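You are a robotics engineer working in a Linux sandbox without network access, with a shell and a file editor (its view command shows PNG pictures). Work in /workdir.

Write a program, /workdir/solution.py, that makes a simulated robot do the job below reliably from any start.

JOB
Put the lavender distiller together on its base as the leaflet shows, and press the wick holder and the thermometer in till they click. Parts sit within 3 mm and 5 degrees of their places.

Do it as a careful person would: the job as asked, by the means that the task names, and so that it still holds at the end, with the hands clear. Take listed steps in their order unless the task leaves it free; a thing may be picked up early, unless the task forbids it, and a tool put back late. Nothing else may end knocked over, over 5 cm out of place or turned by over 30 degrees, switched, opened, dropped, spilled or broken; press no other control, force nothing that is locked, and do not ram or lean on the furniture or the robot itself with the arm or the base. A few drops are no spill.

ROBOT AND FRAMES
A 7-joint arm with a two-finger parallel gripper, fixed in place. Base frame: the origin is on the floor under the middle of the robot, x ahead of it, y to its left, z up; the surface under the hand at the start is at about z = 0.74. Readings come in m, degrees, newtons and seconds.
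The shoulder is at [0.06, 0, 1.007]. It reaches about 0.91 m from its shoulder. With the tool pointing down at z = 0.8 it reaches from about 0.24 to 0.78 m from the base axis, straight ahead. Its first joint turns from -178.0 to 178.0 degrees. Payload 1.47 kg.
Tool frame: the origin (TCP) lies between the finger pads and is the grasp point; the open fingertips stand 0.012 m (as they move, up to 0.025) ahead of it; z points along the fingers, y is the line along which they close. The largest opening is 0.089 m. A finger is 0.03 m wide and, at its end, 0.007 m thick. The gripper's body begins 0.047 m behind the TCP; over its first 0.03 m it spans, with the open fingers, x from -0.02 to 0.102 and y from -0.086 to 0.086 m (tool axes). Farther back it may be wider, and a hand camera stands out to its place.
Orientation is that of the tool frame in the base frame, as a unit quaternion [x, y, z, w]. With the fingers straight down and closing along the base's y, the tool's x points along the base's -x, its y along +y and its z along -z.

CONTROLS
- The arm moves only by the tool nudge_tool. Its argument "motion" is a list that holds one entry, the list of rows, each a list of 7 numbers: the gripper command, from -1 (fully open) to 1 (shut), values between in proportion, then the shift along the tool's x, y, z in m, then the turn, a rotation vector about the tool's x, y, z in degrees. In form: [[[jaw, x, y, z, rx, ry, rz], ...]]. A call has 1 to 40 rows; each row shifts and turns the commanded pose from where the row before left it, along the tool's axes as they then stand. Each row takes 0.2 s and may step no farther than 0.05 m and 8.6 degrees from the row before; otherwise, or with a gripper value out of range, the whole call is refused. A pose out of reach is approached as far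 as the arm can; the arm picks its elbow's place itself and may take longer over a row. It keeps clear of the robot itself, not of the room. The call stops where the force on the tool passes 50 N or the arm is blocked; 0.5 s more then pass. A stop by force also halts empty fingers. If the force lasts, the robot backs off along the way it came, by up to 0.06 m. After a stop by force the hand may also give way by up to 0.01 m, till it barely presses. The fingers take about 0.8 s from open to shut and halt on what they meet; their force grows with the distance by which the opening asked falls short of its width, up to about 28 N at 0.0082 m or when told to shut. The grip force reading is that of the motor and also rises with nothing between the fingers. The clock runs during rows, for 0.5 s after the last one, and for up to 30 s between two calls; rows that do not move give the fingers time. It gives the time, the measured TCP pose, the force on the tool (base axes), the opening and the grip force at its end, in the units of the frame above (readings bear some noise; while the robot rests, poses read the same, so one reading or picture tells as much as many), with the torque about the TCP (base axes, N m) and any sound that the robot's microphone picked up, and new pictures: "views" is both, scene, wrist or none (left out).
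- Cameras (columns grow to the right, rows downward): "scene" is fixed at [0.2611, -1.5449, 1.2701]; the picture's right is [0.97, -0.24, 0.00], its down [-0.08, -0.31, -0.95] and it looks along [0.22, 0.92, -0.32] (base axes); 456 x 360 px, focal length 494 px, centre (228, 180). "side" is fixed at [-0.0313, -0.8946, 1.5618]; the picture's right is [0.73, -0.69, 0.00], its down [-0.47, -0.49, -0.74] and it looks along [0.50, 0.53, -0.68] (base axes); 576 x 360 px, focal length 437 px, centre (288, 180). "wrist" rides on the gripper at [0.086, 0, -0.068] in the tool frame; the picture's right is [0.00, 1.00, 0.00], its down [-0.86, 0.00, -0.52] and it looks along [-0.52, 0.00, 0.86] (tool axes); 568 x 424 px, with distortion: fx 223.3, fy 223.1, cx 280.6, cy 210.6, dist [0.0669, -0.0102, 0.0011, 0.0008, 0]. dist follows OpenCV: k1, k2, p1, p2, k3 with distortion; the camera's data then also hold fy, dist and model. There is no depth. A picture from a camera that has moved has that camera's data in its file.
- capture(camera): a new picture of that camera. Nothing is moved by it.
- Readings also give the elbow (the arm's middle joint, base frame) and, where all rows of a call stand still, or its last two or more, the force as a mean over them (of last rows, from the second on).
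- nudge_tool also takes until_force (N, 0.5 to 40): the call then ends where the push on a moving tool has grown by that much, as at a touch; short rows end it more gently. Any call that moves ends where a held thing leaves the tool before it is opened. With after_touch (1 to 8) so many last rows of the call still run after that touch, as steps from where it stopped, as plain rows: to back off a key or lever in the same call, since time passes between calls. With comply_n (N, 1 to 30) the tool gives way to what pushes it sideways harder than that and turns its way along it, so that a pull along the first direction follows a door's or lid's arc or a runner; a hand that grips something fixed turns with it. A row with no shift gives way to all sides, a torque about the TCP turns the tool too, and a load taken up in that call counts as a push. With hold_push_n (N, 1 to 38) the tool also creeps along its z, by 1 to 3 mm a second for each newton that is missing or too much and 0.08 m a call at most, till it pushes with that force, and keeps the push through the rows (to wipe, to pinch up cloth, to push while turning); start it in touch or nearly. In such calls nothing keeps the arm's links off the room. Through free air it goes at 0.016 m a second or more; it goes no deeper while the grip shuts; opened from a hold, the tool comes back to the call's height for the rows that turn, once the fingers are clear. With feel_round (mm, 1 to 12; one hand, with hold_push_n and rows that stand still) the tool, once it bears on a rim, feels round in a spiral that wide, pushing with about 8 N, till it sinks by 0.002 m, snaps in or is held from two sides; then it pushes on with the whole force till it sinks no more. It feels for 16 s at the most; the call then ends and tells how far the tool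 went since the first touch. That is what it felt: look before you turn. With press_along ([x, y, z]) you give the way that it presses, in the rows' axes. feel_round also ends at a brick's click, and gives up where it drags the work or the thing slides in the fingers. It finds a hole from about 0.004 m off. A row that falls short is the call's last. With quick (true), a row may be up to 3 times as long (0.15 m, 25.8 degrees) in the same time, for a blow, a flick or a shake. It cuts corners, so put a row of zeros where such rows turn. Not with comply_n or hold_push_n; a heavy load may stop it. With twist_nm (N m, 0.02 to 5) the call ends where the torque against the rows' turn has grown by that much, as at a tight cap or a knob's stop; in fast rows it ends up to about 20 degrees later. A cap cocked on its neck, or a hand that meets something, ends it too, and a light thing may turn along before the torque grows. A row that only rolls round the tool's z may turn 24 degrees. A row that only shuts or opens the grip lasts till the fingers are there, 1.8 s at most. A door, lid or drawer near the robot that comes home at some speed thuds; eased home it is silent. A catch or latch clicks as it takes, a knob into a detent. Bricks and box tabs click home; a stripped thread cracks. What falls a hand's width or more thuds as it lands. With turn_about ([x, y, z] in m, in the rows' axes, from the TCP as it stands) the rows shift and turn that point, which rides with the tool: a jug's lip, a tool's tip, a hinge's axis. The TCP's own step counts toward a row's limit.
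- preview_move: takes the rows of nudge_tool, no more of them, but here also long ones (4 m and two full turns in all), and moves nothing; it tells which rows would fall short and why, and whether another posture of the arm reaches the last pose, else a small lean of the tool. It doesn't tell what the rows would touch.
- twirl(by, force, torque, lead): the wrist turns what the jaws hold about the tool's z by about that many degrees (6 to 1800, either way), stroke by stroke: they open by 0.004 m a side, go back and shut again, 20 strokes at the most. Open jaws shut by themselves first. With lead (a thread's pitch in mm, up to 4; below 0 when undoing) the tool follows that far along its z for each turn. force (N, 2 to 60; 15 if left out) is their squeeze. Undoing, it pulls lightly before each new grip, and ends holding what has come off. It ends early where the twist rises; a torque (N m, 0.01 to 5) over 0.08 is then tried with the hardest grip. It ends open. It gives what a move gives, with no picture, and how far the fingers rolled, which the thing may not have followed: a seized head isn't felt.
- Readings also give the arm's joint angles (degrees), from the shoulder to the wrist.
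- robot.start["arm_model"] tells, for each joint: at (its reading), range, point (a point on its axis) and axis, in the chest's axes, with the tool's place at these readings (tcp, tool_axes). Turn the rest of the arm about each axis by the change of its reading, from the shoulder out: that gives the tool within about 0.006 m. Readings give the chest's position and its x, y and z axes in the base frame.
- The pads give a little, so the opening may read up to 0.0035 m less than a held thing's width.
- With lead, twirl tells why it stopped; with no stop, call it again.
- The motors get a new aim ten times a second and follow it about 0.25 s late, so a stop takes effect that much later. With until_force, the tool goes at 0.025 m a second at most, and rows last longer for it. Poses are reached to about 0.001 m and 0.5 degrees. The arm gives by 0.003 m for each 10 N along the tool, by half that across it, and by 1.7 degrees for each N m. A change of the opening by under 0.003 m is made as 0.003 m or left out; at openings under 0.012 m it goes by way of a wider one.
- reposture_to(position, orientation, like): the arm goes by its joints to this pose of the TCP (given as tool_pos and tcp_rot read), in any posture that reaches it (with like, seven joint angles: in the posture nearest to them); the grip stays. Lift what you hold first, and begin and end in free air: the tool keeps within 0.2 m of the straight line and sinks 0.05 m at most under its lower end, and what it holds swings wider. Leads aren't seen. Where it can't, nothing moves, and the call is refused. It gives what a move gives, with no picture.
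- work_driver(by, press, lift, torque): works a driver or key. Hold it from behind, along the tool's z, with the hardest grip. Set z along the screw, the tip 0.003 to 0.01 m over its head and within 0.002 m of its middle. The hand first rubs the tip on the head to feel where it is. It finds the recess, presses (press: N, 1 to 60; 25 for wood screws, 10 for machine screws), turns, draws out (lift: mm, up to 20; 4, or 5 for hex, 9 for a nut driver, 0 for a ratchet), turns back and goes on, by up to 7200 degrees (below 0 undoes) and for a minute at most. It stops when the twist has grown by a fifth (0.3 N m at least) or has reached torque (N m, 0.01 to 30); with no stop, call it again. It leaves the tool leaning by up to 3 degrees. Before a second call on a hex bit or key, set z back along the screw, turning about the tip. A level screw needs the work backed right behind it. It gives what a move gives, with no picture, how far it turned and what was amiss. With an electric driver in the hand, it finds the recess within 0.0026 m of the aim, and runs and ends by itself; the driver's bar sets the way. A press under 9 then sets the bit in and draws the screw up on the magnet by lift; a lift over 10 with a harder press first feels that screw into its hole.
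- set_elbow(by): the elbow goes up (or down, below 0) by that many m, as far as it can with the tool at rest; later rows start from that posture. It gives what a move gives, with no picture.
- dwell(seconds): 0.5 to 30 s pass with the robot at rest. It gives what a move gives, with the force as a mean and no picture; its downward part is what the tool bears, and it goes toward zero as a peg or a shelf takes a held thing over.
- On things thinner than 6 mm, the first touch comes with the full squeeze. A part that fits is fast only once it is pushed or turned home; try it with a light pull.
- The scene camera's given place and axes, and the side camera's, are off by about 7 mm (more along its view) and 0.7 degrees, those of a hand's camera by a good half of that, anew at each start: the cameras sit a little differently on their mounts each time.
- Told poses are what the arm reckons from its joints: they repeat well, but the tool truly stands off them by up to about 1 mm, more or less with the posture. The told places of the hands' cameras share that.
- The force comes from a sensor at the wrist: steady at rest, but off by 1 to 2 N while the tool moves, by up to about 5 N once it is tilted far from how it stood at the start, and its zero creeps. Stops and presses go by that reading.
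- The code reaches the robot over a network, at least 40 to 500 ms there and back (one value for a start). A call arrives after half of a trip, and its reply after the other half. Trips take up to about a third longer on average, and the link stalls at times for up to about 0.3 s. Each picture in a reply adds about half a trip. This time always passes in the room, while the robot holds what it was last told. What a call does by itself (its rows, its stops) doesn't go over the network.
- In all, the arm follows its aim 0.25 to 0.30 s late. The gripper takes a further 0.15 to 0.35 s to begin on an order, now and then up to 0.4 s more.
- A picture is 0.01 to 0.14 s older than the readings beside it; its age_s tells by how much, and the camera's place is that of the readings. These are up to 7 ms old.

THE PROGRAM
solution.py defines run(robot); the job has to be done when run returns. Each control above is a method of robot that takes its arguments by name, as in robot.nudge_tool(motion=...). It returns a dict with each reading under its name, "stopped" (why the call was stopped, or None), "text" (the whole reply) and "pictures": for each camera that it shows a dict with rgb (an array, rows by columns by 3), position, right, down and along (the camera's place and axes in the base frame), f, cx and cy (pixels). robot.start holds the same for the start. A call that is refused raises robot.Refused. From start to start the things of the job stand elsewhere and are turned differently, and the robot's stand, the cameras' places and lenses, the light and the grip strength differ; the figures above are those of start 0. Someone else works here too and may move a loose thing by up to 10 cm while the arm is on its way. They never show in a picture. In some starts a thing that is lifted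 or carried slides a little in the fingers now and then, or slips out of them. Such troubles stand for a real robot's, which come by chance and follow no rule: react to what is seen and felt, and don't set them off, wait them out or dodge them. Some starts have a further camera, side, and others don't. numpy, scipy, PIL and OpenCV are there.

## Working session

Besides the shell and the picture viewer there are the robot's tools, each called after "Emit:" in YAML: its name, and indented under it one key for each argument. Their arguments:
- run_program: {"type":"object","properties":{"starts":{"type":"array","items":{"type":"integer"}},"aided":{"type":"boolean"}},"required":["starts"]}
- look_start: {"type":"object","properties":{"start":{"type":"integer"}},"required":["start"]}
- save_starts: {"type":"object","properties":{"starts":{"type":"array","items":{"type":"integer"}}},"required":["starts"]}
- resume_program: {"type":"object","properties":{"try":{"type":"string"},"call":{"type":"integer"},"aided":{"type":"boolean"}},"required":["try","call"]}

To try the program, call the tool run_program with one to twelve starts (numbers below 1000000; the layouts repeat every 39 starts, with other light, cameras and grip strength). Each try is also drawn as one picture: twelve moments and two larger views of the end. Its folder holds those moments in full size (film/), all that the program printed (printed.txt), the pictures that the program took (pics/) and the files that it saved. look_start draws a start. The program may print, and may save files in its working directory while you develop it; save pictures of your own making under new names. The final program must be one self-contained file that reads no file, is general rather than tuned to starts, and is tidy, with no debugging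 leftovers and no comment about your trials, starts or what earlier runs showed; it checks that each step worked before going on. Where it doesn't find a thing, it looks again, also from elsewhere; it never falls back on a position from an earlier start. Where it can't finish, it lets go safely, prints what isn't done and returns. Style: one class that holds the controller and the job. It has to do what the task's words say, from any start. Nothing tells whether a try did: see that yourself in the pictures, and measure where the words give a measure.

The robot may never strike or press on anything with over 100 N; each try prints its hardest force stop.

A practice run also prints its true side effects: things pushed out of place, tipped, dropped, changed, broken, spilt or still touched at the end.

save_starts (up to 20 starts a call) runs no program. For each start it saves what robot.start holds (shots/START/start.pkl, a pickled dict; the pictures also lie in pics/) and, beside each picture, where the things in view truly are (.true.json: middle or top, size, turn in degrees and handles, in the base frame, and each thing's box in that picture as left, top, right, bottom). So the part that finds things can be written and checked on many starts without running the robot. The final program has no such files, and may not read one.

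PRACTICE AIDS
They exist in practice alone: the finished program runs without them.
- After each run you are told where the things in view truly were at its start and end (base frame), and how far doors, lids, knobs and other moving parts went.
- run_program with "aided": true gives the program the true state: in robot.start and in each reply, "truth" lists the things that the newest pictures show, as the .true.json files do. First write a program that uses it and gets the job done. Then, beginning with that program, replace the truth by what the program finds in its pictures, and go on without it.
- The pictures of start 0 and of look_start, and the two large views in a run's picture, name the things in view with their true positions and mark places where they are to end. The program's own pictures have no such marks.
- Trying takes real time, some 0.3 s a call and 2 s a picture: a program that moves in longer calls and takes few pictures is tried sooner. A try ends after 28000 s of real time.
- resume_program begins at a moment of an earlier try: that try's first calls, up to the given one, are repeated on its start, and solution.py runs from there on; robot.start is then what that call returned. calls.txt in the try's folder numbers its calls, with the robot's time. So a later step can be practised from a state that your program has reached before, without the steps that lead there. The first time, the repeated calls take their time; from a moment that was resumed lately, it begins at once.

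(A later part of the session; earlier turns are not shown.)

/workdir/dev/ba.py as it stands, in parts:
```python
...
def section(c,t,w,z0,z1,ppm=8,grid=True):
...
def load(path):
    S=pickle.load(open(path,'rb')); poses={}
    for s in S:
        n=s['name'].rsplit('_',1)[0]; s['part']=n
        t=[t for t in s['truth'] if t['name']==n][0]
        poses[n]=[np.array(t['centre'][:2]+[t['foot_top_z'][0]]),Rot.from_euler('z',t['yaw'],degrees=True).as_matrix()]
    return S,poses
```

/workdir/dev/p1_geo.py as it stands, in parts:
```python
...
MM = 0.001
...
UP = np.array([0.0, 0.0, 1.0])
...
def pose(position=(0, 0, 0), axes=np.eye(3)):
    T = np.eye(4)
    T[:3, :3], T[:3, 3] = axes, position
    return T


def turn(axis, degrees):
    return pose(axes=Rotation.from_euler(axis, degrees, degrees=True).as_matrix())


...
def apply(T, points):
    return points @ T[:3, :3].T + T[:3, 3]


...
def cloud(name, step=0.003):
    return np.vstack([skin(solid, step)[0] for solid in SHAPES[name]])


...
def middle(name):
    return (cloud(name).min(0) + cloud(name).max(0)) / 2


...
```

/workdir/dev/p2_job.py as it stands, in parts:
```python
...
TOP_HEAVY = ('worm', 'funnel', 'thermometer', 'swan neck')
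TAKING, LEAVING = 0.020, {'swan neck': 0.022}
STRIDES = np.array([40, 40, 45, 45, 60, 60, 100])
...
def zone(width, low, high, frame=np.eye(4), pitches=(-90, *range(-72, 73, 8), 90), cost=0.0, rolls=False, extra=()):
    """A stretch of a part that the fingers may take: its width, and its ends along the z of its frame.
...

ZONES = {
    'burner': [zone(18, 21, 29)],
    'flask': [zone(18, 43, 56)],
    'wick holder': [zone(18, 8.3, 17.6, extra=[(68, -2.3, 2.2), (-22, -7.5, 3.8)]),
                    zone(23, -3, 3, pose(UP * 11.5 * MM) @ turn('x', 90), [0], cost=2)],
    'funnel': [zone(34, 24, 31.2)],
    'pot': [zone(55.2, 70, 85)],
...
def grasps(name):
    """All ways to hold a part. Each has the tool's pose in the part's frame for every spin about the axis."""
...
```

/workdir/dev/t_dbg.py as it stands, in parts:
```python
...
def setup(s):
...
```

```bash
cd /workdir/dev; cat p4_see.py p5_truth.py p6_do.py
```

```text
    # ------------------------------------------------------------ seeing

    def look(self):
        """Takes a picture with the hand's camera."""
        self.call('capture', camera='wrist')
        picture, width = self.state['pictures']['wrist'], self.state['gripper_width']
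        told = camera_pose(picture)
        fingers = apply(inv(told @ self.eye) @ self.tool, corners(finger_boxes(width, width)))
        usable = ~cover(self.lens, fingers, 3)
        usable[:3] = usable[-3:] = usable[:, :3] = usable[:, -3:] = False
        return SimpleNamespace(told=told, tool=self.tool, usable=usable, tint=tints(picture['rgb']),
                               image=cv2.GaussianBlur(np.sqrt(picture['rgb'].astype(np.float32) + 4), (0, 0), 0.6),
                               load={self.load: self.tool @ self.held} if self.load else {})

    def in_front(self, name, view, rays):
        """How far along the rays of a view the first known thing other than the named one is met."""
        origin, first = (view.told @ self.eye)[:3, 3], np.full(len(rays), np.inf)
        for other, T in {**self.at, **view.load}.items():
            if other != name:
                near = norm(np.cross(unit(rays), apply(T, middle(other)) - origin), axis=1) < extent(other)
                if near.any():
                    first[near] = np.minimum(first[near], cast(SHAPES[other], T, origin, rays[near])[0])
        return first

    def visible_outline(self, name, T, view):
        """Points and tangents, in a thing's frame, of the edges that a view should show of it."""
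        camera, pieces = view.told @ self.eye, []
        spacing = 2.5 * norm(apply(T, middle(name)) - camera[:3, 3]) / self.lens.f[0]
        for solid in SHAPES[name]:
            if solid.crisp:
                points, tangents, normals = outline(solid, apply(inv(T @ solid.frame), camera[:3, 3]), spacing)
                R = solid.frame[:3, :3]
                pieces.append((apply(solid.frame, points), tangents @ R.T, normals @ R.T))
        points, tangents, normals = [np.vstack(column) for column in zip(*pieces)]
        rays = apply(T, points + 0.0004 * normals) - camera[:3, 3]
        seen = np.flatnonzero(view.usable[pixel_index(self.lens, project(self.lens, rays @ camera[:3, :3]))])
        first = np.minimum(cast(SHAPES[name], T, camera[:3, 3], rays[seen])[0], self.in_front(name, view, rays[seen]))
        return points[seen[first > 0.999]], tangents[seen[first > 0.999]]

    def fit(self, name, start, views, spread, frame=None, reaches=(6, 4, 3, 2, 2), calibrate=False):
        """Fits a thing's outline to the edges in some views. Gives its pose and the share of the outline found.

        spread tells how far it may be off, in mm and degrees, along and about the axes of frame.
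        """
        frame = pose(apply(start, middle(name))) if frame is None else frame
        pivot, axes, eye = frame[:3, 3], frame[:3, :3], self.eye
        spread = np.r_[spread, np.repeat([4, 0.6] if calibrate else [1e-4, 1e-4], 3)]
        spread = np.r_[spread * np.tile(np.repeat([MM, np.pi / 180], 3), 2), [0.0003] * 3 * len(views)]
        x, T = np.zeros(len(spread)), start
        for round_, reach in enumerate(reaches):
            if round_ % 2 == 0:
                outlines = [self.visible_outline(name, T, view) for view in views]
            normal, pull, found = np.diag(spread ** -2), -x / spread ** 2, []
            for k, (view, (points, tangents)) in enumerate(zip(views, outlines)):
                if len(points) < 5:
                    continue
                camera = shifted(view.told @ self.eye, x[12 + 3 * k:15 + 3 * k])
                world, R = apply(T, points), camera[:3, :3]
                local = apply(inv(camera), world)
                pixels = project(self.lens, local)
                slopes = (project(self.lens, local[:, None] + 1e-5 * np.eye(3)) - pixels[:, None]) / 1e-5
                across = unit(np.einsum('ni,nij->nj', tangents @ T[:3, :3].T @ R, slopes))[:, ::-1] * [1, -1]
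                offset, weight = find_edges(view.image, pixels, across, reach)
                slope = np.einsum('nij,nj->ni', slopes, across)
                J = np.zeros((len(points), len(x)))
                J[:, :12] = np.hstack([slope @ R.T @ axes, np.cross(world - pivot, slope @ R.T) @ axes,
                                       -slope, -np.cross(local, slope)])
                J[:, 12 + 3 * k:15 + 3 * k] = -slope @ R.T
                found.append(weight * np.exp(-offset ** 2 / 1.5))
                weight = weight / (1 + (offset / (0.3 * reach)) ** 2)
                normal, pull = normal + J.T @ (J * weight[:, None]), pull + J.T @ (weight * offset)
            x += np.linalg.solve(normal, pull)
            T = swung(start, pivot, axes @ x[:3], axes @ x[3:6])
            if calibrate:
                self.eye = eye @ swung(np.eye(4), np.zeros(3), x[6:9], x[9:12])
        return T, np.concatenate(found).mean() if found else 0.0

    def vantage(self, point, distance, bearing, lean):
        """A tool pose and posture from which the camera looks at a point, or None."""
        tool = turn('z', heading(point - self.pivots[0]) + bearing) @ turn('y', -lean) @ DOWN
        camera = tool @ self.mount
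        tool[:3, 3] = point - distance * unit(camera[:3, 2] - 0.15 * camera[:3, 1]) - camera[:3, 3]
        tool = raised(tool, max(depth_in(self.maps.loose, tool[None], self.carried()).max() + 0.012, 0))
        postures, good = self.inverse(tool[None])
        return (tool, postures[0]) if good[0] and self.arm_clear(postures)[0] else None

    def views_of(self, point, choices, count):
        """Up to count views of a point, from those of the choices of distance, bearing and lean that work out."""
        views = []
        for choice in choices:
            place = self.vantage(point, *choice) if len(views) < count else None
            if place and self.route(place[1]) is not None:
                self.travel(*place)
                views.append(self.look())
        return views

    def calibrate(self, survey):
        """Finds how the camera truly sits on the hand, from views of the base from several sides."""
        self.update_maps()
        point, spread = apply(self.at['base'], middle('base')), (6, 6, 1, 0.05, 0.05, 3)
        self.at['base'] = self.fit('base', self.at['base'], survey, spread, calibrate=True)[0]
        views = []
        for bearings in ((-110, -80, -50), (0, -20, 20), (110, 80, 50), (155, -155, 130, -130)):
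            views += self.views_of(point, product((0.24, 0.3), bearings, (10, -10, 25, -25, 40, -40)), 1)
        views += self.views_of(point, product((0.22, 0.28), (0, 30, -30), (45, 35)), 1)
        self.eye, first = np.eye(4), self.eye
        self.at['base'] = self.fit('base', self.at['base'], survey + views, spread,
                                   reaches=(8, 8, 6, 5, 4, 3, 2, 2), calibrate=True)[0]

    def refine(self, name, views, loose):
        """Corrects where a thing stands, which may be off by about loose mm. Tells whether it is there."""
        T, swing = self.at[name], np.degrees(loose * MM / extent(name))
        frame, spin = pose(apply(T, middle(name))), 8 * loose if name == 'worm' else 0.01
        if T[2, 2] < 0.9:
            frame, spread = frame @ turn('z', heading(T[:3, 2])), (loose, loose, 0.5, spin, 2, swing)
        else:
            spread = (loose, loose, 0.4, 0.3, 0.3, swing if name in SYMMETRY else spin)
        reaches = (7, 5, 3, 2, 2) if loose > 1.5 else (3, 2, 2)
        starts = T @ SPINS[::3] if name == 'worm' and loose > 1.5 else [T]
        T, quality = max((self.fit(name, start, views, spread, frame, reaches) for start in starts), key=lambda f: f[1])
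        self.note('refine', name, self.at[name], T, quality)
        if quality > 0.25:
            self.at[name] = T
        return quality > 0.25

    def check_load(self, view):
        """Measures how the load sits between the fingers, where it may have slid or swung."""
        name, start = self.load, view.tool @ self.held
        pads, spin = view.tool @ pose(UP * (tip(self.grasp.width) - 0.006)), 1.0 if name in SYMMETRY else 0.2
        T, quality = self.fit(name, start, [view], (0.5, 0.2, 0.4, 0.3, 0.4, spin), pads, (3, 2, 2))
        starts = [swung(start, pads[:3, 3], -UP * drop, pads[:3, 1] * np.radians(swing))
                  for drop, swing in product((0, 0.003, 0.006), (0, -7, 7))]
        slid, better = max((self.fit(name, other, [view], (2, 0.3, 2, 0.5, 4, 2 * spin), pads) for other in starts),
                           key=lambda f: f[1])
        self.note('load', name, self.held, inv(view.tool) @ T, quality, inv(view.tool) @ slid, better)
        T = slid if better > quality + 0.12 else T
        self.held, view.load = inv(view.tool) @ T, {name: T}

    def note(self, *a):
        pass

    def survey(self):
        self.maps = height_maps(np.zeros((1, 3)))
        self.at = with_fixtures(true_poses(self.robot.truth.values()))
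        R = self.at['rack'] @ turn('z', 90)
        self.at['leaflet'] = R @ pose((.45, -.25, 0))
        i, j = cells(apply(R, np.array([[-.08, .7, 0], [-.08, -.5, 0], [.55, .7, 0], [.55, -.5, 0]])), 5)
        g = np.zeros(self.ground.shape, np.uint8)
        cv2.fillConvexPoly(g, cv2.convexHull(np.column_stack([j, i]).astype(np.int32)), 1)
        self.ground = g > 0
        self.update_maps()
        return self.views_of(self.at['base'][:3, 3], [(0.42, 0, 15), (0.42, 30, 25), (0.42, -30, 25)], 2)

    def lose(self, name, near):
        self.at.pop(name, None)
        print('lost', name)

    def find(self, name):
        self.look()
        self.at[name] = true_poses(self.robot.truth.values())[name]

    # ------------------------------------------------------------ taking and leaving parts

    def headroom(self, name, tool):
        """How far a tool pose has to be raised for the fingers to be clear over a part."""
        return apply(self.at[name], cloud(name))[:, 2].max() + 0.008 - apply(tool, self.carried())[:, 2].min()

    def pick(self, name, move):
        """Takes a part and lifts it clear. Tells whether it stood where the plan had it."""
        self.rise()
        self.set_fingers(move.grasp.width + TAKING)
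        self.update_maps()
        self.travel(move.perch, move.posture)
        views = [self.look()]
        if not self.refine(name, views, 3):
            self.lose(name, self.at[name][:3, 3])
            return False
        hold = min(move.grasp.tools, key=lambda T: norm((self.at[name] @ T - move.source @ move.hold)[:3, :3]))
        if norm((self.at[name] @ hold - move.source @ move.hold)[:3, 3]) > 0.005:
            return False
        over = self.headroom(name, self.at[name] @ hold)
        if not self.glide((raised(self.at[name] @ hold, over), 0.02), until_force=6):
            raise Trouble(f'the hand met something on its way to the {name}')
        views.append(self.look())
        if not self.refine(name, views, 1):
            self.lose(name, self.at[name][:3, 3])
            return False
        target = self.at[name] @ hold
        self.glide((raised(target, over), 0.02), (raised(target, 0.003), 0.003), (target, 0.001), until_force=3.5)
        if norm((self.tool - target)[:3, 3]) > 0.003:
            raise Trouble(f'the fingers came down on the {name}')
        self.set_fingers(0)
        self.note('width', name, self.state['gripper_width'], move.grasp.width)
        if not -0.0045 < self.state['gripper_width'] - move.grasp.width < 0.002:
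            self.set_fingers(move.grasp.width + TAKING)
            raise Trouble(f'the fingers missed the {name}')
        error = inv(self.tool) @ self.at.pop(name) @ hold
        self.load, self.grasp = name, move.grasp
        self.held = pose(error[:3, 3] * [1, 0, 1]) @ turn('y', np.degrees(error[0, 2])) @ inv(hold)
        self.update_maps()
        self.rise()
        self.check_load(self.look())
        return True

    def berth(self, targets):
        """The easiest of the poses targets, or of their like, to take the load to, and the pose and posture above it."""
        name = self.load
        goals = (targets[:, None] @ SPINS[::24 // SYMMETRY.get(name, 24)]).reshape(-1, 4, 4)
        costs, perches, postures = self.stance(name, goals @ inv(self.held), self.grasp.width, LEAVING.get(name, 0.006),
                                               apply(self.held, cloud(name, 0.008)))
        k = (costs + np.abs(postures - self.posture).max(1) / 400).argmin()
        return (goals[k], perches[k], postures[k]) if costs[k] < np.inf else None

    def lower(self, target, entry):
        """Lowers the tool to a pose, softly for the last stretch entry. Gives the height at which it was stopped."""
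        height = self.aim[2, 3] - target[2, 3]
        legs = (raised(target, height), 0.01), (raised(target, min(height, entry + 0.004)), 0.02)
        return self.sink(target) if self.glide(*legs, until_force=5) else self.tool[2, 3] - target[2, 3]

    def sink(self, target):
        """Goes down to a little under a pose until something bears the load. Gives the height over the pose."""
        self.glide((raised(target, self.aim[2, 3] - target[2, 3]), 0.002), (raised(target, -0.004), 0.0015), until_force=3.5)
        self.note('sink', self.load, (self.tool - target)[:3, 3], self.state['ft_force'], self.state['moment'])
        return self.tool[2, 3] - target[2, 3]

    def insert(self, name, goal):
        """Lowers the load into its place, feeling round for the opening where it catches."""
        target, step = goal @ inv(self.held), STEPS[name]
        slack = step.entry - 0.002 if step.clicks else 0.0025
        self.heard, height = '', self.lower(target, step.entry)
        for offset in FEELING:
            if height < slack and (not step.clicks or self.press(name, target)):
                return
            self.glide((raised(self.aim, height - (self.aim - target)[2, 3] + 0.002), 0.005))
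            height = self.sink(shifted(target, offset))
        raise Trouble(f'the {name} does not go in')

    def press(self, name, target):
        """Pushes the load down, harder and harder, and tells whether it clicked home."""
        for force in (18, 26, 35):
            if self.glide((raised(self.aim, -0.03), 0.0012), until_force=force):
                self.glide((shifted(self.aim, UP * (self.tool - self.aim)[2, 3]), 0.005))
            self.note('press', name, force, (self.tool - target)[:3, 3], self.heard)
            if 'snap' in self.heard or 'click' in self.heard:
                return True
        return False

    def release(self):
        """Opens the fingers and draws the hand away upward."""
        name, self.load = self.load, None
        self.at[name] = self.tool @ self.held
        self.set_fingers(self.grasp.width + LEAVING.get(name, 0.006))
        self.glide((raised(self.aim, self.headroom(name, self.aim)), 0.006))
        self.update_maps()

    def place(self, name, move):
        berth = self.berth(move.targets)
        if berth is None:
            raise Trouble(f'the {name} cannot be brought to its place as it is held')
        goal, perch, posture = berth
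        self.travel(perch, posture)
        view = self.look()
        self.check_load(view)
        if move.final:
            for on in dict.fromkeys(['base'] + [guide[0] for guide in STEPS[name].guides]):
                self.refine(on, [view], 0.6)
            goal = self.goal(name) @ inv(move.targets[0]) @ goal
            self.insert(name, goal)
        else:
            self.lower(goal @ inv(self.held), 0.002)
        self.release()
        self.at[name] = shifted(goal, (self.at[name] - goal)[:3, 3] * [1, 1, 0])
        views = [self.look()]
        self.rise()
        self.refine(name, views, 1.5)
        self.note('placed', name)
        if move.final:
            self.done.append(name)

    def mount_part(self, name, aside=False):
        for _ in range(6):
            try:
                if name not in self.at:
                    self.find(name)
                move = self.plan(name, aside)
                self.note('plan', name, move)
                if self.pick(name, move):
                    self.place(name, move)
                    if move.final or aside:
                        return True
            except Trouble as trouble:
                print(trouble)
                if self.load:
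                    return False
        return False

    def run(self):
        self.calibrate(self.survey())
        for name in STEPS:
            if not self.mount_part(name):
                print('not done', name)
                return


def run(robot):
    Distiller(robot).run()
```

```bash
cd /workdir/dev; cat t_truth.py dbg.py t_dbg.py t_plan.py lay.py; ls ../runs ../runs/011_start0 ../runs/009_start1 ../shots/0
```

```text
import numpy as np
NAMES={'distiller base':'base','spirit burner':'burner','oil flask':'flask','small funnel':'funnel','cooler stand':'stand','copper pot':'pot','sieve plate':'sieve','copper column':'column','lavender basket':'basket','onion helmet':'helmet','cooling bucket':'bucket','copper worm':'worm','bucket lid':'lid','swan neck':'swan neck','wick holder':'wick holder','thermometer':'thermometer'}
def true_poses(things):
    out={}
    for t in things:
        if t['name'] not in NAMES: continue
        n=NAMES[t['name']]; yaw=t['yaw']; tilt=t['tilt']
        if tilt>20 and n=='wick holder': yaw+=180
        T=turn('z',yaw)@turn('y',tilt)
        mid=np.array([0,0,middle(n)[2]]) if n!='swan neck' else np.array([0,0,.054])
        T[:3,3]=np.array(t['centre'])-T[:3,:3]@mid
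        if tilt==0 and abs(t['foot_top_z'][0]-T[2,3])<.002: T[2,3]=t['foot_top_z'][0]
        out[n]=T
    return out
def with_fixtures(out):
    if 'thermometer' in out: out['rack']=raised(out['thermometer'],-.010)
    if 'swan neck' in out: out['cradle']=raised(out['swan neck'],-.006)
    return out


# ======================= development wrapper =======================
import pickle, time, os, traceback
np.set_printoptions(precision=1, suppress=True, linewidth=200)
class Tap:
    def __init__(s, robot):
        s.r = robot; s.start = robot.start; s.Refused = robot.Refused; s.n = 0; s.log = []; s.truth = {}; s.pics = 0
        s.see(robot.start)
    def see(s, r):
        for t in r.get('truth') or []: s.truth[t['name']] = t
    def __getattr__(s, name):
        def f(**kw):
            t = time.time()
            try: r = getattr(s.r, name)(**kw)
            except s.Refused as e:
                s.log.append((name, kw, str(e))); raise
            s.n += 1; s.see(r); s.pics += name == 'capture'
            s.log.append((name, kw, r))
            with open('trace.txt', 'a') as o:
                o.write('%d %s t=%.1f real=%.1f p=%s w=%s F=%s q=%s %s %s\n' % (s.n, name, r.get('time', 0), time.time() - t, r.get('tool_pos'), r.get('gripper_width'), r.get('ft_force'), r.get('joint angles'), kw.get('until_force', ''), (r.get('stopped') or '')[:90] + ' ' + str(r.get('heard', ''))))
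            return r
        return f
def diff(A, B):
    return (B - A)[:3, 3] * 1e3, Rotation.from_matrix(B[:3, :3] @ A[:3, :3].T).as_rotvec(degrees=True)
class Dev(Distiller):
    def note(s, what, name, *a):
        tr = true_poses(s.robot.truth.values()).get(name); out = [s.robot.n, what, name]
        if what == 'refine':
            out += ['moved', *diff(a[0], a[1]), 'q %.2f' % a[2]]
            if tr is not None: out += ['vs truth', (apply(a[1], middle(name)) - apply(tr, middle(name))) * 1e3]
        elif what == 'load':
            out += ['moved', diff(a[0], a[1])[0], 'q %.2f' % a[2], 'alt', *diff(a[0], a[3]), 'q %.2f' % a[4], 'SLID' if a[4] > a[2] + .12 else '']
            if tr is not None: out += ['vs truth', (apply(s.tool @ a[1], middle(name)) - apply(tr, middle(name))) * 1e3 @ s.tool[:3, :3], 'tilt %.1f/%.1f' % (angle((s.tool @ a[1])[:3, 2], UP), angle(tr[:3, 2], UP))]
        elif what == 'width': out += ['%.1f of %.1f' % (a[0] * 1e3, a[1] * 1e3)]
        elif what == 'sink': out += [a[0] * 1e3, a[1], a[2]]
        elif what == 'press': out += [a[0], a[1] * 1e3, a[2]]
        elif what == 'placed':
            if tr is not None: out += ['true', (inv(s.at['base']) @ tr)[:3, 3] * 1e3, 'tilt', angle(tr[:3, 2], UP).round(), 'seen', (inv(s.at['base']) @ s.at[name])[:3, 3] * 1e3]
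        elif what == 'plan':
            m = a[0]; out += [m.final, 'cost %.1f lean %d' % (m.grasp.cost, angle(m.perch[:3, 2], -UP)), m.posture.round()]
        else: out += list(a)
        with open('notes.txt', 'a') as o: print(*out, file=o)
    def call(s, control, **kw):
        return Distiller.call(s, control, **kw)
def run(robot):
    tap = Tap(robot); D = Dev(tap); t = time.time()
    try: D.run()
    except Exception: traceback.print_exc()
    print('calls', tap.n, 'pics', tap.pics, 'real %.0f' % (time.time() - t), 'cpu %.0f' % time.process_time(), 'sim', D.state['time'], 'eye', *diff(np.eye(4), D.eye))
    pickle.dump((robot.start, tap.log), open('log.pkl', 'wb'))
import sys,pickle,time
for f in ('p1_geo.py','p2_job.py','p3_arm.py','t_truth.py'): exec(open(f).read())
from lay import truth
WORM={1:(43,),22:(5,),35:(10,)}
def setup(s):
    d=pickle.load(open(f'../shots/{s}/start.pkl','rb')); D=Distiller(SimpleNamespace(start=d))
    th=truth(s); D.at=with_fixtures(true_poses(th.values()))
    if s in WORM:
        T=turn('z',WORM[s][0])@turn('y',90); T[:3,3]=np.array(th['copper worm']['centre'])-T[:3,:3]@[0,0,.0575]; D.at['worm']=T
    if s==38:
        T=turn('z',45)@turn('y',63); T[:3,3]=np.array(th['small funnel']['centre'])-T[:3,:3]@[0,0,.0156]; D.at['funnel']=T
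    R=D.at['rack']@turn('z',90); D.at['leaflet']=R@pose((.42,-.25,0))
    if min(norm(apply(D.at['leaflet'],cloud('leaflet',.02))[:,:2]-T[:2,3],axis=1).min() for n,T in D.at.items() if n!='leaflet')<.09: D.at['leaflet']=R@pose((.5,-.25,0))
    pts=apply(R,np.array([[-.1,.74,0],[-.1,-.56,0],[.62,.74,0],[.62,-.56,0]])); i,j=cells(pts,5)
    g=np.zeros(D.ground.shape,np.uint8); cv2.fillConvexPoly(g,cv2.convexHull(np.column_stack([j,i]).astype(np.int32)),1); D.ground=g>0
    return D
exec(open('t_dbg.py').read())
def trial(s,verbose):
    D=setup(s)
    out=[];t0=time.time()
    todo=[(n,False) for n in STEPS]
    if s in WORM: todo=[('worm',True)]+todo
    for n,aside in todo:
        for k in range(4):
            t=time.time()
            try: m=D.plan(n,aside)
            except Trouble as e: out.append(f'FAIL {n}: {e}'); D.at[n]=D.goal(n); break
            held=inv(m.hold); sym=SYMMETRY.get(n,24)
            goals=(m.targets[:,None]@SPINS[::24//sym]).reshape(-1,4,4)
            c,p,q=D.stance(n,goals@m.hold,m.grasp.width,LEAVING.get(n,.006),apply(held,cloud(n,.008)))
            k=c.argmin()
            D.state['joint angles']=m.posture; D.load=n; D.held=held; D.grasp=m.grasp
            way=D.route(q[k]); D.load=None
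            lean=lambda T:int(angle(T[:3,2],-UP))
            if verbose: print(n,m.final,'cost %.1f'%m.grasp.cost,'lean',lean(m.perch),lean(p[k]),m.posture.round(),q[k].round(),'way',None if way is None else len(way),'%.1f %.1fs'%(c[k],time.time()-t))
            if way is None: out.append(f'NOWAY {n}')
            if lean(p[k])>17 or lean(m.perch)>17 or not m.final or m.grasp.cost>2: out.append(f'{n[:5]}{"" if m.final else "*"}:{lean(m.perch)}/{lean(p[k])}')
            D.at[n]=goals[k]
            if m.final or aside: break
        else: out.append(f'LOOP {n}')
    print(s,'%.0fs'%(time.time()-t0),' '.join(out),flush=True)
a=[int(x) for x in sys.argv[1:]]
for s in a: trial(s,len(a)==1)
import json,glob,pickle,numpy as np
def truth(s):
    T={}
    for f in glob.glob(f'/workdir/shots/{s}/pics/*.true.json'):
        for t in json.load(open(f))['things']: T[t['name']]=t
    return T
if __name__=='__main__':
    import collections
    by=collections.defaultdict(list)
    for s in range(40):
        T=truth(s); d=pickle.load(open(f'/workdir/shots/{s}/start.pkl','rb'))
        print(s,len(T),list(d['pictures']),d['tool_pos'],d['tcp_rot'],d['joint angles'],d['chest position'], T['distiller base']['centre'],T['distiller base']['yaw'])
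        for n,t in T.items(): by[n].append((s,t))
    for n,l in by.items():
        print(n,collections.Counter((tuple(t['size']),t['tilt']) for s,t in l))
        r=[np.hypot(t['centre'][0]-.06,t['centre'][1]) for s,t in l]
        print('   r',min(r),max(r), set(k for s,t in l for k in t))
../runs:
002_start1
004_start0
005_start0
006_start0
007_start39
008_start0
009_start1
009_start4
009_start8
010_start12
010_start16
010_start19
010_start22
010_start38
011_start0

../runs/009_start1:
calls.txt
film
film.png
pics
printed.txt
shots.pkl
solution.py

../runs/011_start0:
calls.txt
film
film.png
log.pkl
notes.txt
pics
printed.txt
solution.py
trace.txt

../shots/0:
pics
start.pkl
```

```bash
cd /workdir/dev; export OMP_NUM_THREADS=1; (python3 t_plan.py $(seq 0 19) > /tmp/pl_a.txt 2>&1 &) ; timeout 550 python3 t_plan.py $(seq 20 38) > /tmp/pl_b.txt 2>&1; sleep 20; cat /tmp/pl_a.txt /tmp/pl_b.txt
```

```text
0 7s wick *:0/0 wick *:65/24 lid:24/24
1 6s worm*:0/0 wick *:0/0 wick *:65/24 sieve:24/23 worm:41/48
2 5s wick *:0/0 wick *:65/24
3 5s wick *:0/0 wick *:65/24
4 5s wick *:0/0 wick *:65/24
5 5s wick *:0/0 wick *:65/24
6 6s wick *:0/0 wick *:65/24 lid:31/32
7 19s flask:24/24 wick *:0/0 wick *:65/24 funne:24/24 stand:31/32 bucke:39/40 worm:31/32 lid:32/32 swan :20/20 therm:32/31
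8 5s wick *:0/0 wick *:65/24 stand:24/24
9 5s wick *:0/0 wick *:65/24
10 9s burne:15/15 wick *:0/0 wick *:65/24 wick :15/15 baske:31/31 helme:24/24
11 6s wick *:0/0 wick *:65/24 stand:32/32 bucke:40/40 lid:23/23
12 9s flask:32/31 wick *:65/24 bucke:40/39 worm:23/23 lid:23/24 helme:24/24 therm:24/23
13 5s wick *:17/17 wick *:65/24 lid:31/31
14 5s wick *:0/0 wick *:65/24
15 8s wick *:0/0 wick *:65/24
16 5s wick *:0/0 wick *:65/24
17 6s wick *:0/0 wick *:65/23 stand:31/31
18 4s wick *:0/0 wick *:65/23
19 9s FAIL wick holder: the wick holder cannot be taken where it is stand:32/31 bucke:40/40 worm:24/24 lid:24/24 therm:24/24
20 7s wick *:0/0 wick *:65/24
21 6s flask:32/32 wick *:0/0 wick *:65/24 lid:23/24
22 7s worm*:0/0 wick *:0/0 wick *:65/24 worm:34/56
23 5s wick *:21/21 wick *:65/23
24 4s FAIL wick holder: the wick holder cannot be taken where it is pot:24/24 lid:24/24
25 5s wick *:0/0 wick *:65/23
26 15s burne:16/16 wick *:0/0 wick *:65/24 wick :15/15 pot:24/24 sieve:24/23 colum:24/23 baske:23/24 helme:23/23 swan :21/21
27 4s wick *:0/0 wick *:65/24
28 5s wick *:65/24 lid:24/23
29 7s wick *:65/24 lid:24/24
30 8s wick *:0/0 wick *:65/23
31 7s wick *:0/0 wick *:65/24
32 4s FAIL wick holder: the wick holder cannot be taken where it is stand:24/24 lid:23/23
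33 5s wick *:0/0 wick *:65/23
34 6s wick *:0/0 wick *:65/23
35 6s worm*:17/17 wick *:0/0 wick *:65/24 stand:32/31 worm:34/56
36 9s wick *:0/0 wick *:65/23 bucke:40/40 worm:24/24
37 4s wick *:0/0 wick *:65/24
38 5s wick *:0/0 wick *:65/23 funne:6/56 helme:24/24
```

View /workdir/start0/pics/000_side.png

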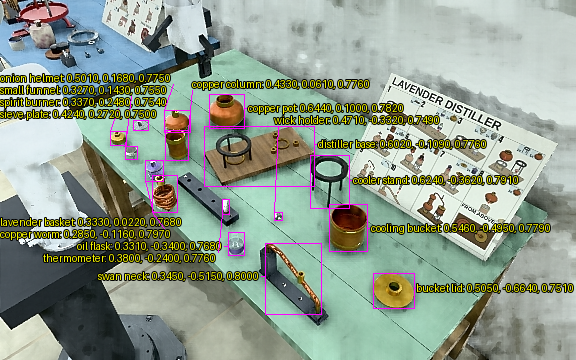

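```bash
cd /workdir/dev; export OMP_NUM_THREADS=1; cat > t_map.py <<'E'
exec(open('t_dbg.py').read())
ims=[]
for s in [int(x) for x in sys.argv[1:]]:
    D=setup(s); w=apply(D.at['wick holder'],middle('wick holder'))
    im=np.zeros((450,450,3),np.uint8)
    for n,T in D.at.items():
        P=apply(T,cloud(n,.001 if n!='leaflet' else .004)); P=P[np.argsort(P[:,2])]
        u=((w[1]-P[:,1])*1500+225).astype(int); v=((w[0]-P[:,0])*1500+225).astype(int); k=(u>=0)&(u<450)&(v>=0)&(v<450)
        im[v[k],u[k]]=cv2.applyColorMap(np.clip((P[k,2]-.74)*2000+40,0,255).astype(np.uint8)[:,None],cv2.COLORMAP_JET)[:,0] if k.any() else 0
        c=apply(T,middle(n)); cv2.putText(im,n,(int((w[1]-c[1])*1500+225),int((w[0]-c[0])*1500+215)),0,.4,(255,255,255))
    cv2.putText(im,'%d w=%s r=%.3f'%(s,w.round(3),norm(w[:2]-D.pivots[0,:2])),(5,15),0,.45,(255,255,255))
    ims.append(im)
cv2.imwrite('/tmp/map.png',np.hstack(ims))
E
python3 t_map.py 19 24 32
```

```text
(no output)
```

View /tmp/map.png

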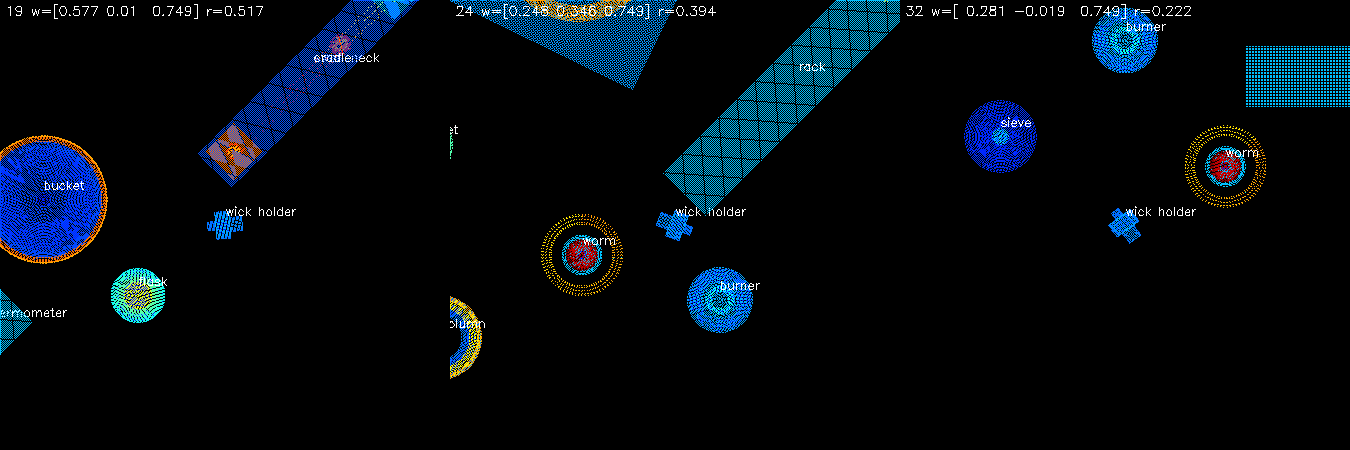

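```bash
cd /workdir/dev; export OMP_NUM_THREADS=1; python3 - <<'E'
s=open('p2_job.py').read()
s=s.replace("TAKING, LEAVING = 0.020,","TAKING, LEAVING = 0.014,")
s=s.replace("""    'wick holder': [zone(18, 8.3, 17.6, extra=[(68, -2.3, 2.2), (-22, -7.5, 3.8)]),
                    zone(23, -3, 3, pose(UP * 11.5 * MM) @ turn('x', 90), [0], cost=2)],
""","""    'wick holder': [zone(18, 8.3, 17.6, extra=[(68, -2.3, 2.2), (-22, -7.5, 3.8)]),
                    *[slantwise('wick holder', slant) for slant in (-48, -27, 27, 48, 90)]],
""")
s=s.replace('''ZONES = {
''','''def slantwise(name, slant):
    """A grip right across a lying part, with the fingers closing at a slant to its section."""
    frame = turn('x', slant) @ turn('y', 90)
    points = apply(inv(frame), cloud(name))
    a, b = points[points[:, 1].argmin()], points[points[:, 1].argmax()]
    stretch = zone((b - a)[1] / MM, -3, 3, frame @ pose((a + b) / 2 * [1, 1, 0]), range(-24, 25, 12), cost=2)
    stretch.styles = [style for style in stretch.styles if abs(style[1]) < 8]
    return stretch


ZONES = {
''')
open('p2_job.py','w').write(s)
E
python3 t_plan.py 19; python3 t_plan.py 24 32 13 23; python3 - <<'E'
exec(open('/workdir/dev/t_dbg.py').read())
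for z in ZONES['wick holder']: print(z.width, z.frames[0][:3,3])
print(len(grasps('wick holder')))
E
```

```text
burner True cost 1.6 lean 8 8 [46. 39.  0. 73.  1. 60. -5.] [35. 25.  0. 95. -1. 52.  9.] way 0 0.6 0.3s
flask True cost 1.3 lean 15 15 [  8.  -9.   0. 138.  -1.  35.   2.] [35. 52.  0. 50.  2. 62. -7.] way 1 0.8 0.7s
wick holder False cost 3.8 lean 12 12 [ -3.   7.   0. 122.  13.  43. -59.] [ 83.   9.   0. 121.   6.  39. -24.] way 2 0.4 1.2s
wick holder False cost 2.4 lean 65 23 [105.  59.   0.  55. -45. 115. 135.] [ 83.  35.   0.  78.  -9.  89. -20.] way 2 0.9 0.5s
wick holder True cost 1.5 lean 0 0 [ 78.  13.   0. 111.  -0.  56.   3.] [34. 32.  0. 84. -0. 65.  7.] way 1 0.6 0.4s
funnel True cost 1.5 lean 15 15 [ 42. -27.   0. 157.   7.  35. -20.] [35. 53.  0. 51.  2. 60. -7.] way 2 0.7 1.0s
pot True cost 0.8 lean 0 0 [56. 30.  0. 77. -0. 73. -3.] [34. 30.  0. 77. -0. 73.  7.] way 0 0.0 0.4s
stand True cost 1.6 lean 32 31 [ 29.  36.   0.  73. -30.  53.  65.] [39. 36.  0. 77.  3. 35. -5.] way 1 1.1 1.1s
sieve True cost 1.5 lean 15 15 [70. 44.  0. 70.  1. 51. -4.] [ 35.  19.   0. 102.  -3.  44.  10.] way 0 0.8 0.5s
bucket True cost 2.4 lean 40 40 [ 16.  -3.   0. 139. -19.   3.  21.] [39. 34.  0. 87.  6. 20. -8.] way 1 1.8 0.6s
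column True cost 0.7 lean 0 0 [ 55.   7.   0. 113.  -0.  60.  -1.] [34. 30.  0. 74. -0. 77.  7.] way 0 0.0 0.4s
worm True cost 0.8 lean 24 24 [ 57. -34.   0. 153.  -4.  37.   8.] [35. 44.  0. 50.  3. 62. -8.] way 3 1.3 1.9s
basket True cost 1.3 lean 15 15 [ 72. -13.   0. 140.  -4.  36.  11.] [35. 15.  0. 92. -3. 57.  9.] way 2 0.8 0.7s
lid True cost 2.1 lean 24 24 [10. 50.  0. 62. -1. 44.  1.] [35. 45.  0. 54.  3. 57. -8.] way 1 1.6 0.4s
helmet True cost 0.9 lean 0 0 [71. 25.  0. 86. -0. 69. -6.] [34. 32.  0. 59. -0. 89.  7.] way 1 0.1 0.3s
swan neck True cost 0.7 lean 15 15 [ -1.  22.   0.  99. -15.  48.  53.] [35. 31.  0. 63.  2. 70. -8.] way 0 0.3 1.1s
thermometer True cost 0.7 lean 24 24 [ 21.  -9.   0. 143.  -7.  22.  12.] [35. 32.  0. 59.  3. 65. -8.] way 2 0.8 1.2s
19 13s wick *:12/12 wick *:65/23 stand:32/31 bucke:40/40 worm:24/24 lid:24/24 therm:24/24
24 7s wick *:0/0 wick *:65/23 pot:24/24 lid:24/24
32 5s wick *:33/33 wick *:65/24 stand:24/24 lid:23/23
13 4s wick *:17/17 wick *:65/24 lid:31/31
23 5s wick *:21/21 wick *:65/23
0.018000000000000002 [0.      0.      0.01295]
0.0220719464133642 [-9.36258961e-19 -2.24964741e-03  8.80000000e-03]
0.02020545078070798 [-2.56206933e-18  7.77495986e-19  1.29500000e-02]
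0.02020545078070798 [-2.56206933e-18 -7.77495986e-19  1.29500000e-02]
0.0220719464133642 [-9.36258961e-19  2.24964741e-03  8.80000000e-03]
0.023 [-4.96265876e-19 -2.23498281e-03  1.15000000e-02]
1362
```

```bash
cd /workdir/dev; python3 - <<'E'
import pickle,numpy as np,cv2
S=pickle.load(open('../runs/010_start19/shots.pkl','rb'))
print(type(S),len(S),type(S[0]), [type(x) for x in S[0]] if not isinstance(S[0],dict) else S[0].keys())
ims=[s[1]['rgb'] for s in S]
cv2.imwrite('/tmp/v.png',np.vstack([np.hstack(ims[i:i+3]) for i in (0,3,6)])[...,::-1])
E
cat ../runs/010_start19/solution.py | head -60
```

```text
<class 'list'> 9 <class 'dict'> dict_keys(['name', 'pic', 'p', 'R', 'truth'])
import numpy as np
from scipy.spatial.transform import Rotation as Rot
class Kin:
    def __init__(s,start):
        a=start['arm_model']
        C=np.array(start['chest axes']).T; o=np.array(start['chest position'])
        s.at=np.array(a['at']); s.lim=np.array(a['range'])
        s.pt=np.array(a['point'])@C.T+o; s.ax=np.array(a['axis'])@C.T
        s.ax/=np.linalg.norm(s.ax,axis=1)[:,None]
        s.tcp=C@np.array(a['tcp'])+o; s.R0=C@np.array(a['tool_axes']).T
    def fk(s,q):
        R=np.eye(3);t=np.zeros(3);P=[];A=[]
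        Rs=Rot.from_rotvec(s.ax*np.radians(np.array(q)-s.at)[:,None]).as_matrix()
        for i in range(7):
            P.append(R@s.pt[i]+t);A.append(R@s.ax[i])
            t=t+R@(s.pt[i]-Rs[i]@s.pt[i]);R=R@Rs[i]
        return R@s.tcp+t,R@s.R0,np.array(P),np.array(A)
    def ik(s,p,R,q0,free=(0,1,3,4,5,6)):
        q=np.array(q0,float);free=list(free)
        for _ in range(60):
            t,Rt,P,A=s.fk(q)
            e=np.r_[p-t,0.3*Rot.from_matrix(R@Rt.T).as_rotvec()]
            if np.linalg.norm(e)<1e-4: return q
            J=np.vstack([np.cross(A,t-P).T,0.3*A.T])[:,free]
            d=np.degrees(J.T@np.linalg.solve(J@J.T+1e-4*np.eye(6),e))
            q[free]+=d*min(1,20/np.abs(d).max())
        return None
    def natural(s,p,R):
        az=np.degrees(np.arctan2(p[1],p[0]-.06))
        yaw=np.degrees(np.arctan2(-R[1,0],-R[0,0]))
        q=s.ik(p,R,[az,10,0,90,0,80,(az-yaw)%360-180])
        if q is not None: q[6]=(q[6]+180)%360-180
        return q
import numpy as np, cv2, pickle
from scipy.spatial.transform import Rotation as Rot
CAM=np.array([0.086,0,-0.068])
def down(yaw,tilt=0):
    """tool down, camera looking toward heading yaw; tilt>0 swings the fingers toward that heading"""
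    return Rot.from_euler('z',yaw,degrees=True).as_matrix()@Rot.from_euler('y',-tilt,degrees=True).as_matrix()@np.diag([-1.,1,-1])
class M:
    def __init__(s,robot):
        s.r=robot; s.last=robot.start; s.jaw=-1; s.shots=[]
    @property
    def p(s): return np.array(s.last['tool_pos'])
    @property
    def R(s): return Rot.from_quat(s.last['tcp_rot']).as_matrix()
    def rows(s,p,R,jaw,step=0.04,turn=8):
        p0,R0=s.p,s.R
        rv=Rot.from_matrix(R0.T@R).as_rotvec(degrees=True)
        n=int(max(1,np.ceil(np.linalg.norm(p-p0)/step),np.ceil(np.linalg.norm(rv)/turn)))
        out=[];Rk=R0
        for k in range(n):
            out.append([float(jaw),*map(float,Rk.T@(p-p0)/n),*map(float,rv/n)])
            Rk=Rk@Rot.from_rotvec(rv/n,degrees=True).as_matrix()
        return out
    def go(s,p,R=None,jaw=None,step=0.04,**kw):
        if jaw is not None: s.jaw=jaw
        p=np.array(p,float); R=s.R if R is None else R
        rows=s.rows(p,R,s.jaw,step)
        for i in range(0,len(rows),40):Traceback (most recent call last):
  File "<stdin>", line 4, in <module>
KeyError: 1
```

```bash
cd /workdir/dev; python3 - <<'E'
s=open('p2_job.py').read()
s=s.replace("""    a, b = points[points[:, 1].argmin()], points[points[:, 1].argmax()]
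""","""    a, b = [points[np.abs(points[:, 1] - end(points[:, 1])) < 0.0002].mean(0) for end in (np.min, np.max)]
""")
open('p2_job.py','w').write(s)
import pickle,numpy as np,cv2
S=pickle.load(open('../runs/010_start19/shots.pkl','rb'))
ims=[s['pic']['rgb'] for s in S]
cv2.imwrite('/tmp/v.png',np.vstack([np.hstack(ims[i:i+3]) for i in (0,3,6)])[...,::-1])
print([(s['name'],np.round(s['p'],2)) for s in S]); print(S[0]['pic'].keys(), S[0]['truth'][0])
E
```

```text
[('s', array([ 0.47, -0.11,  1.13])), ('s', array([0.47, 0.11, 1.13])), ('s', array([0.36, 0.3 , 1.13])), ('s', array([0.17, 0.4 , 1.13])), ('s', array([-0.05,  0.4 ,  1.13])), ('s', array([0.06, 0.55, 1.1 ])), ('s', array([0.33, 0.48, 1.1 ])), ('s', array([0.54, 0.27, 1.1 ])), ('s', array([ 0.61, -0.  ,  1.1 ]))]
dict_keys(['position', 'right', 'down', 'along', 'f', 'cx', 'cy', 'fy', 'dist', 'model', 'age_s', 'rgb']) {'name': 'distiller base', 'centre': [0.625, 0.4, 0.776], 'size': [0.29, 0.15, 0.072], 'yaw': 42.0, 'tilt': 0, 'foot_top_z': [0.74, 0.812]}
```

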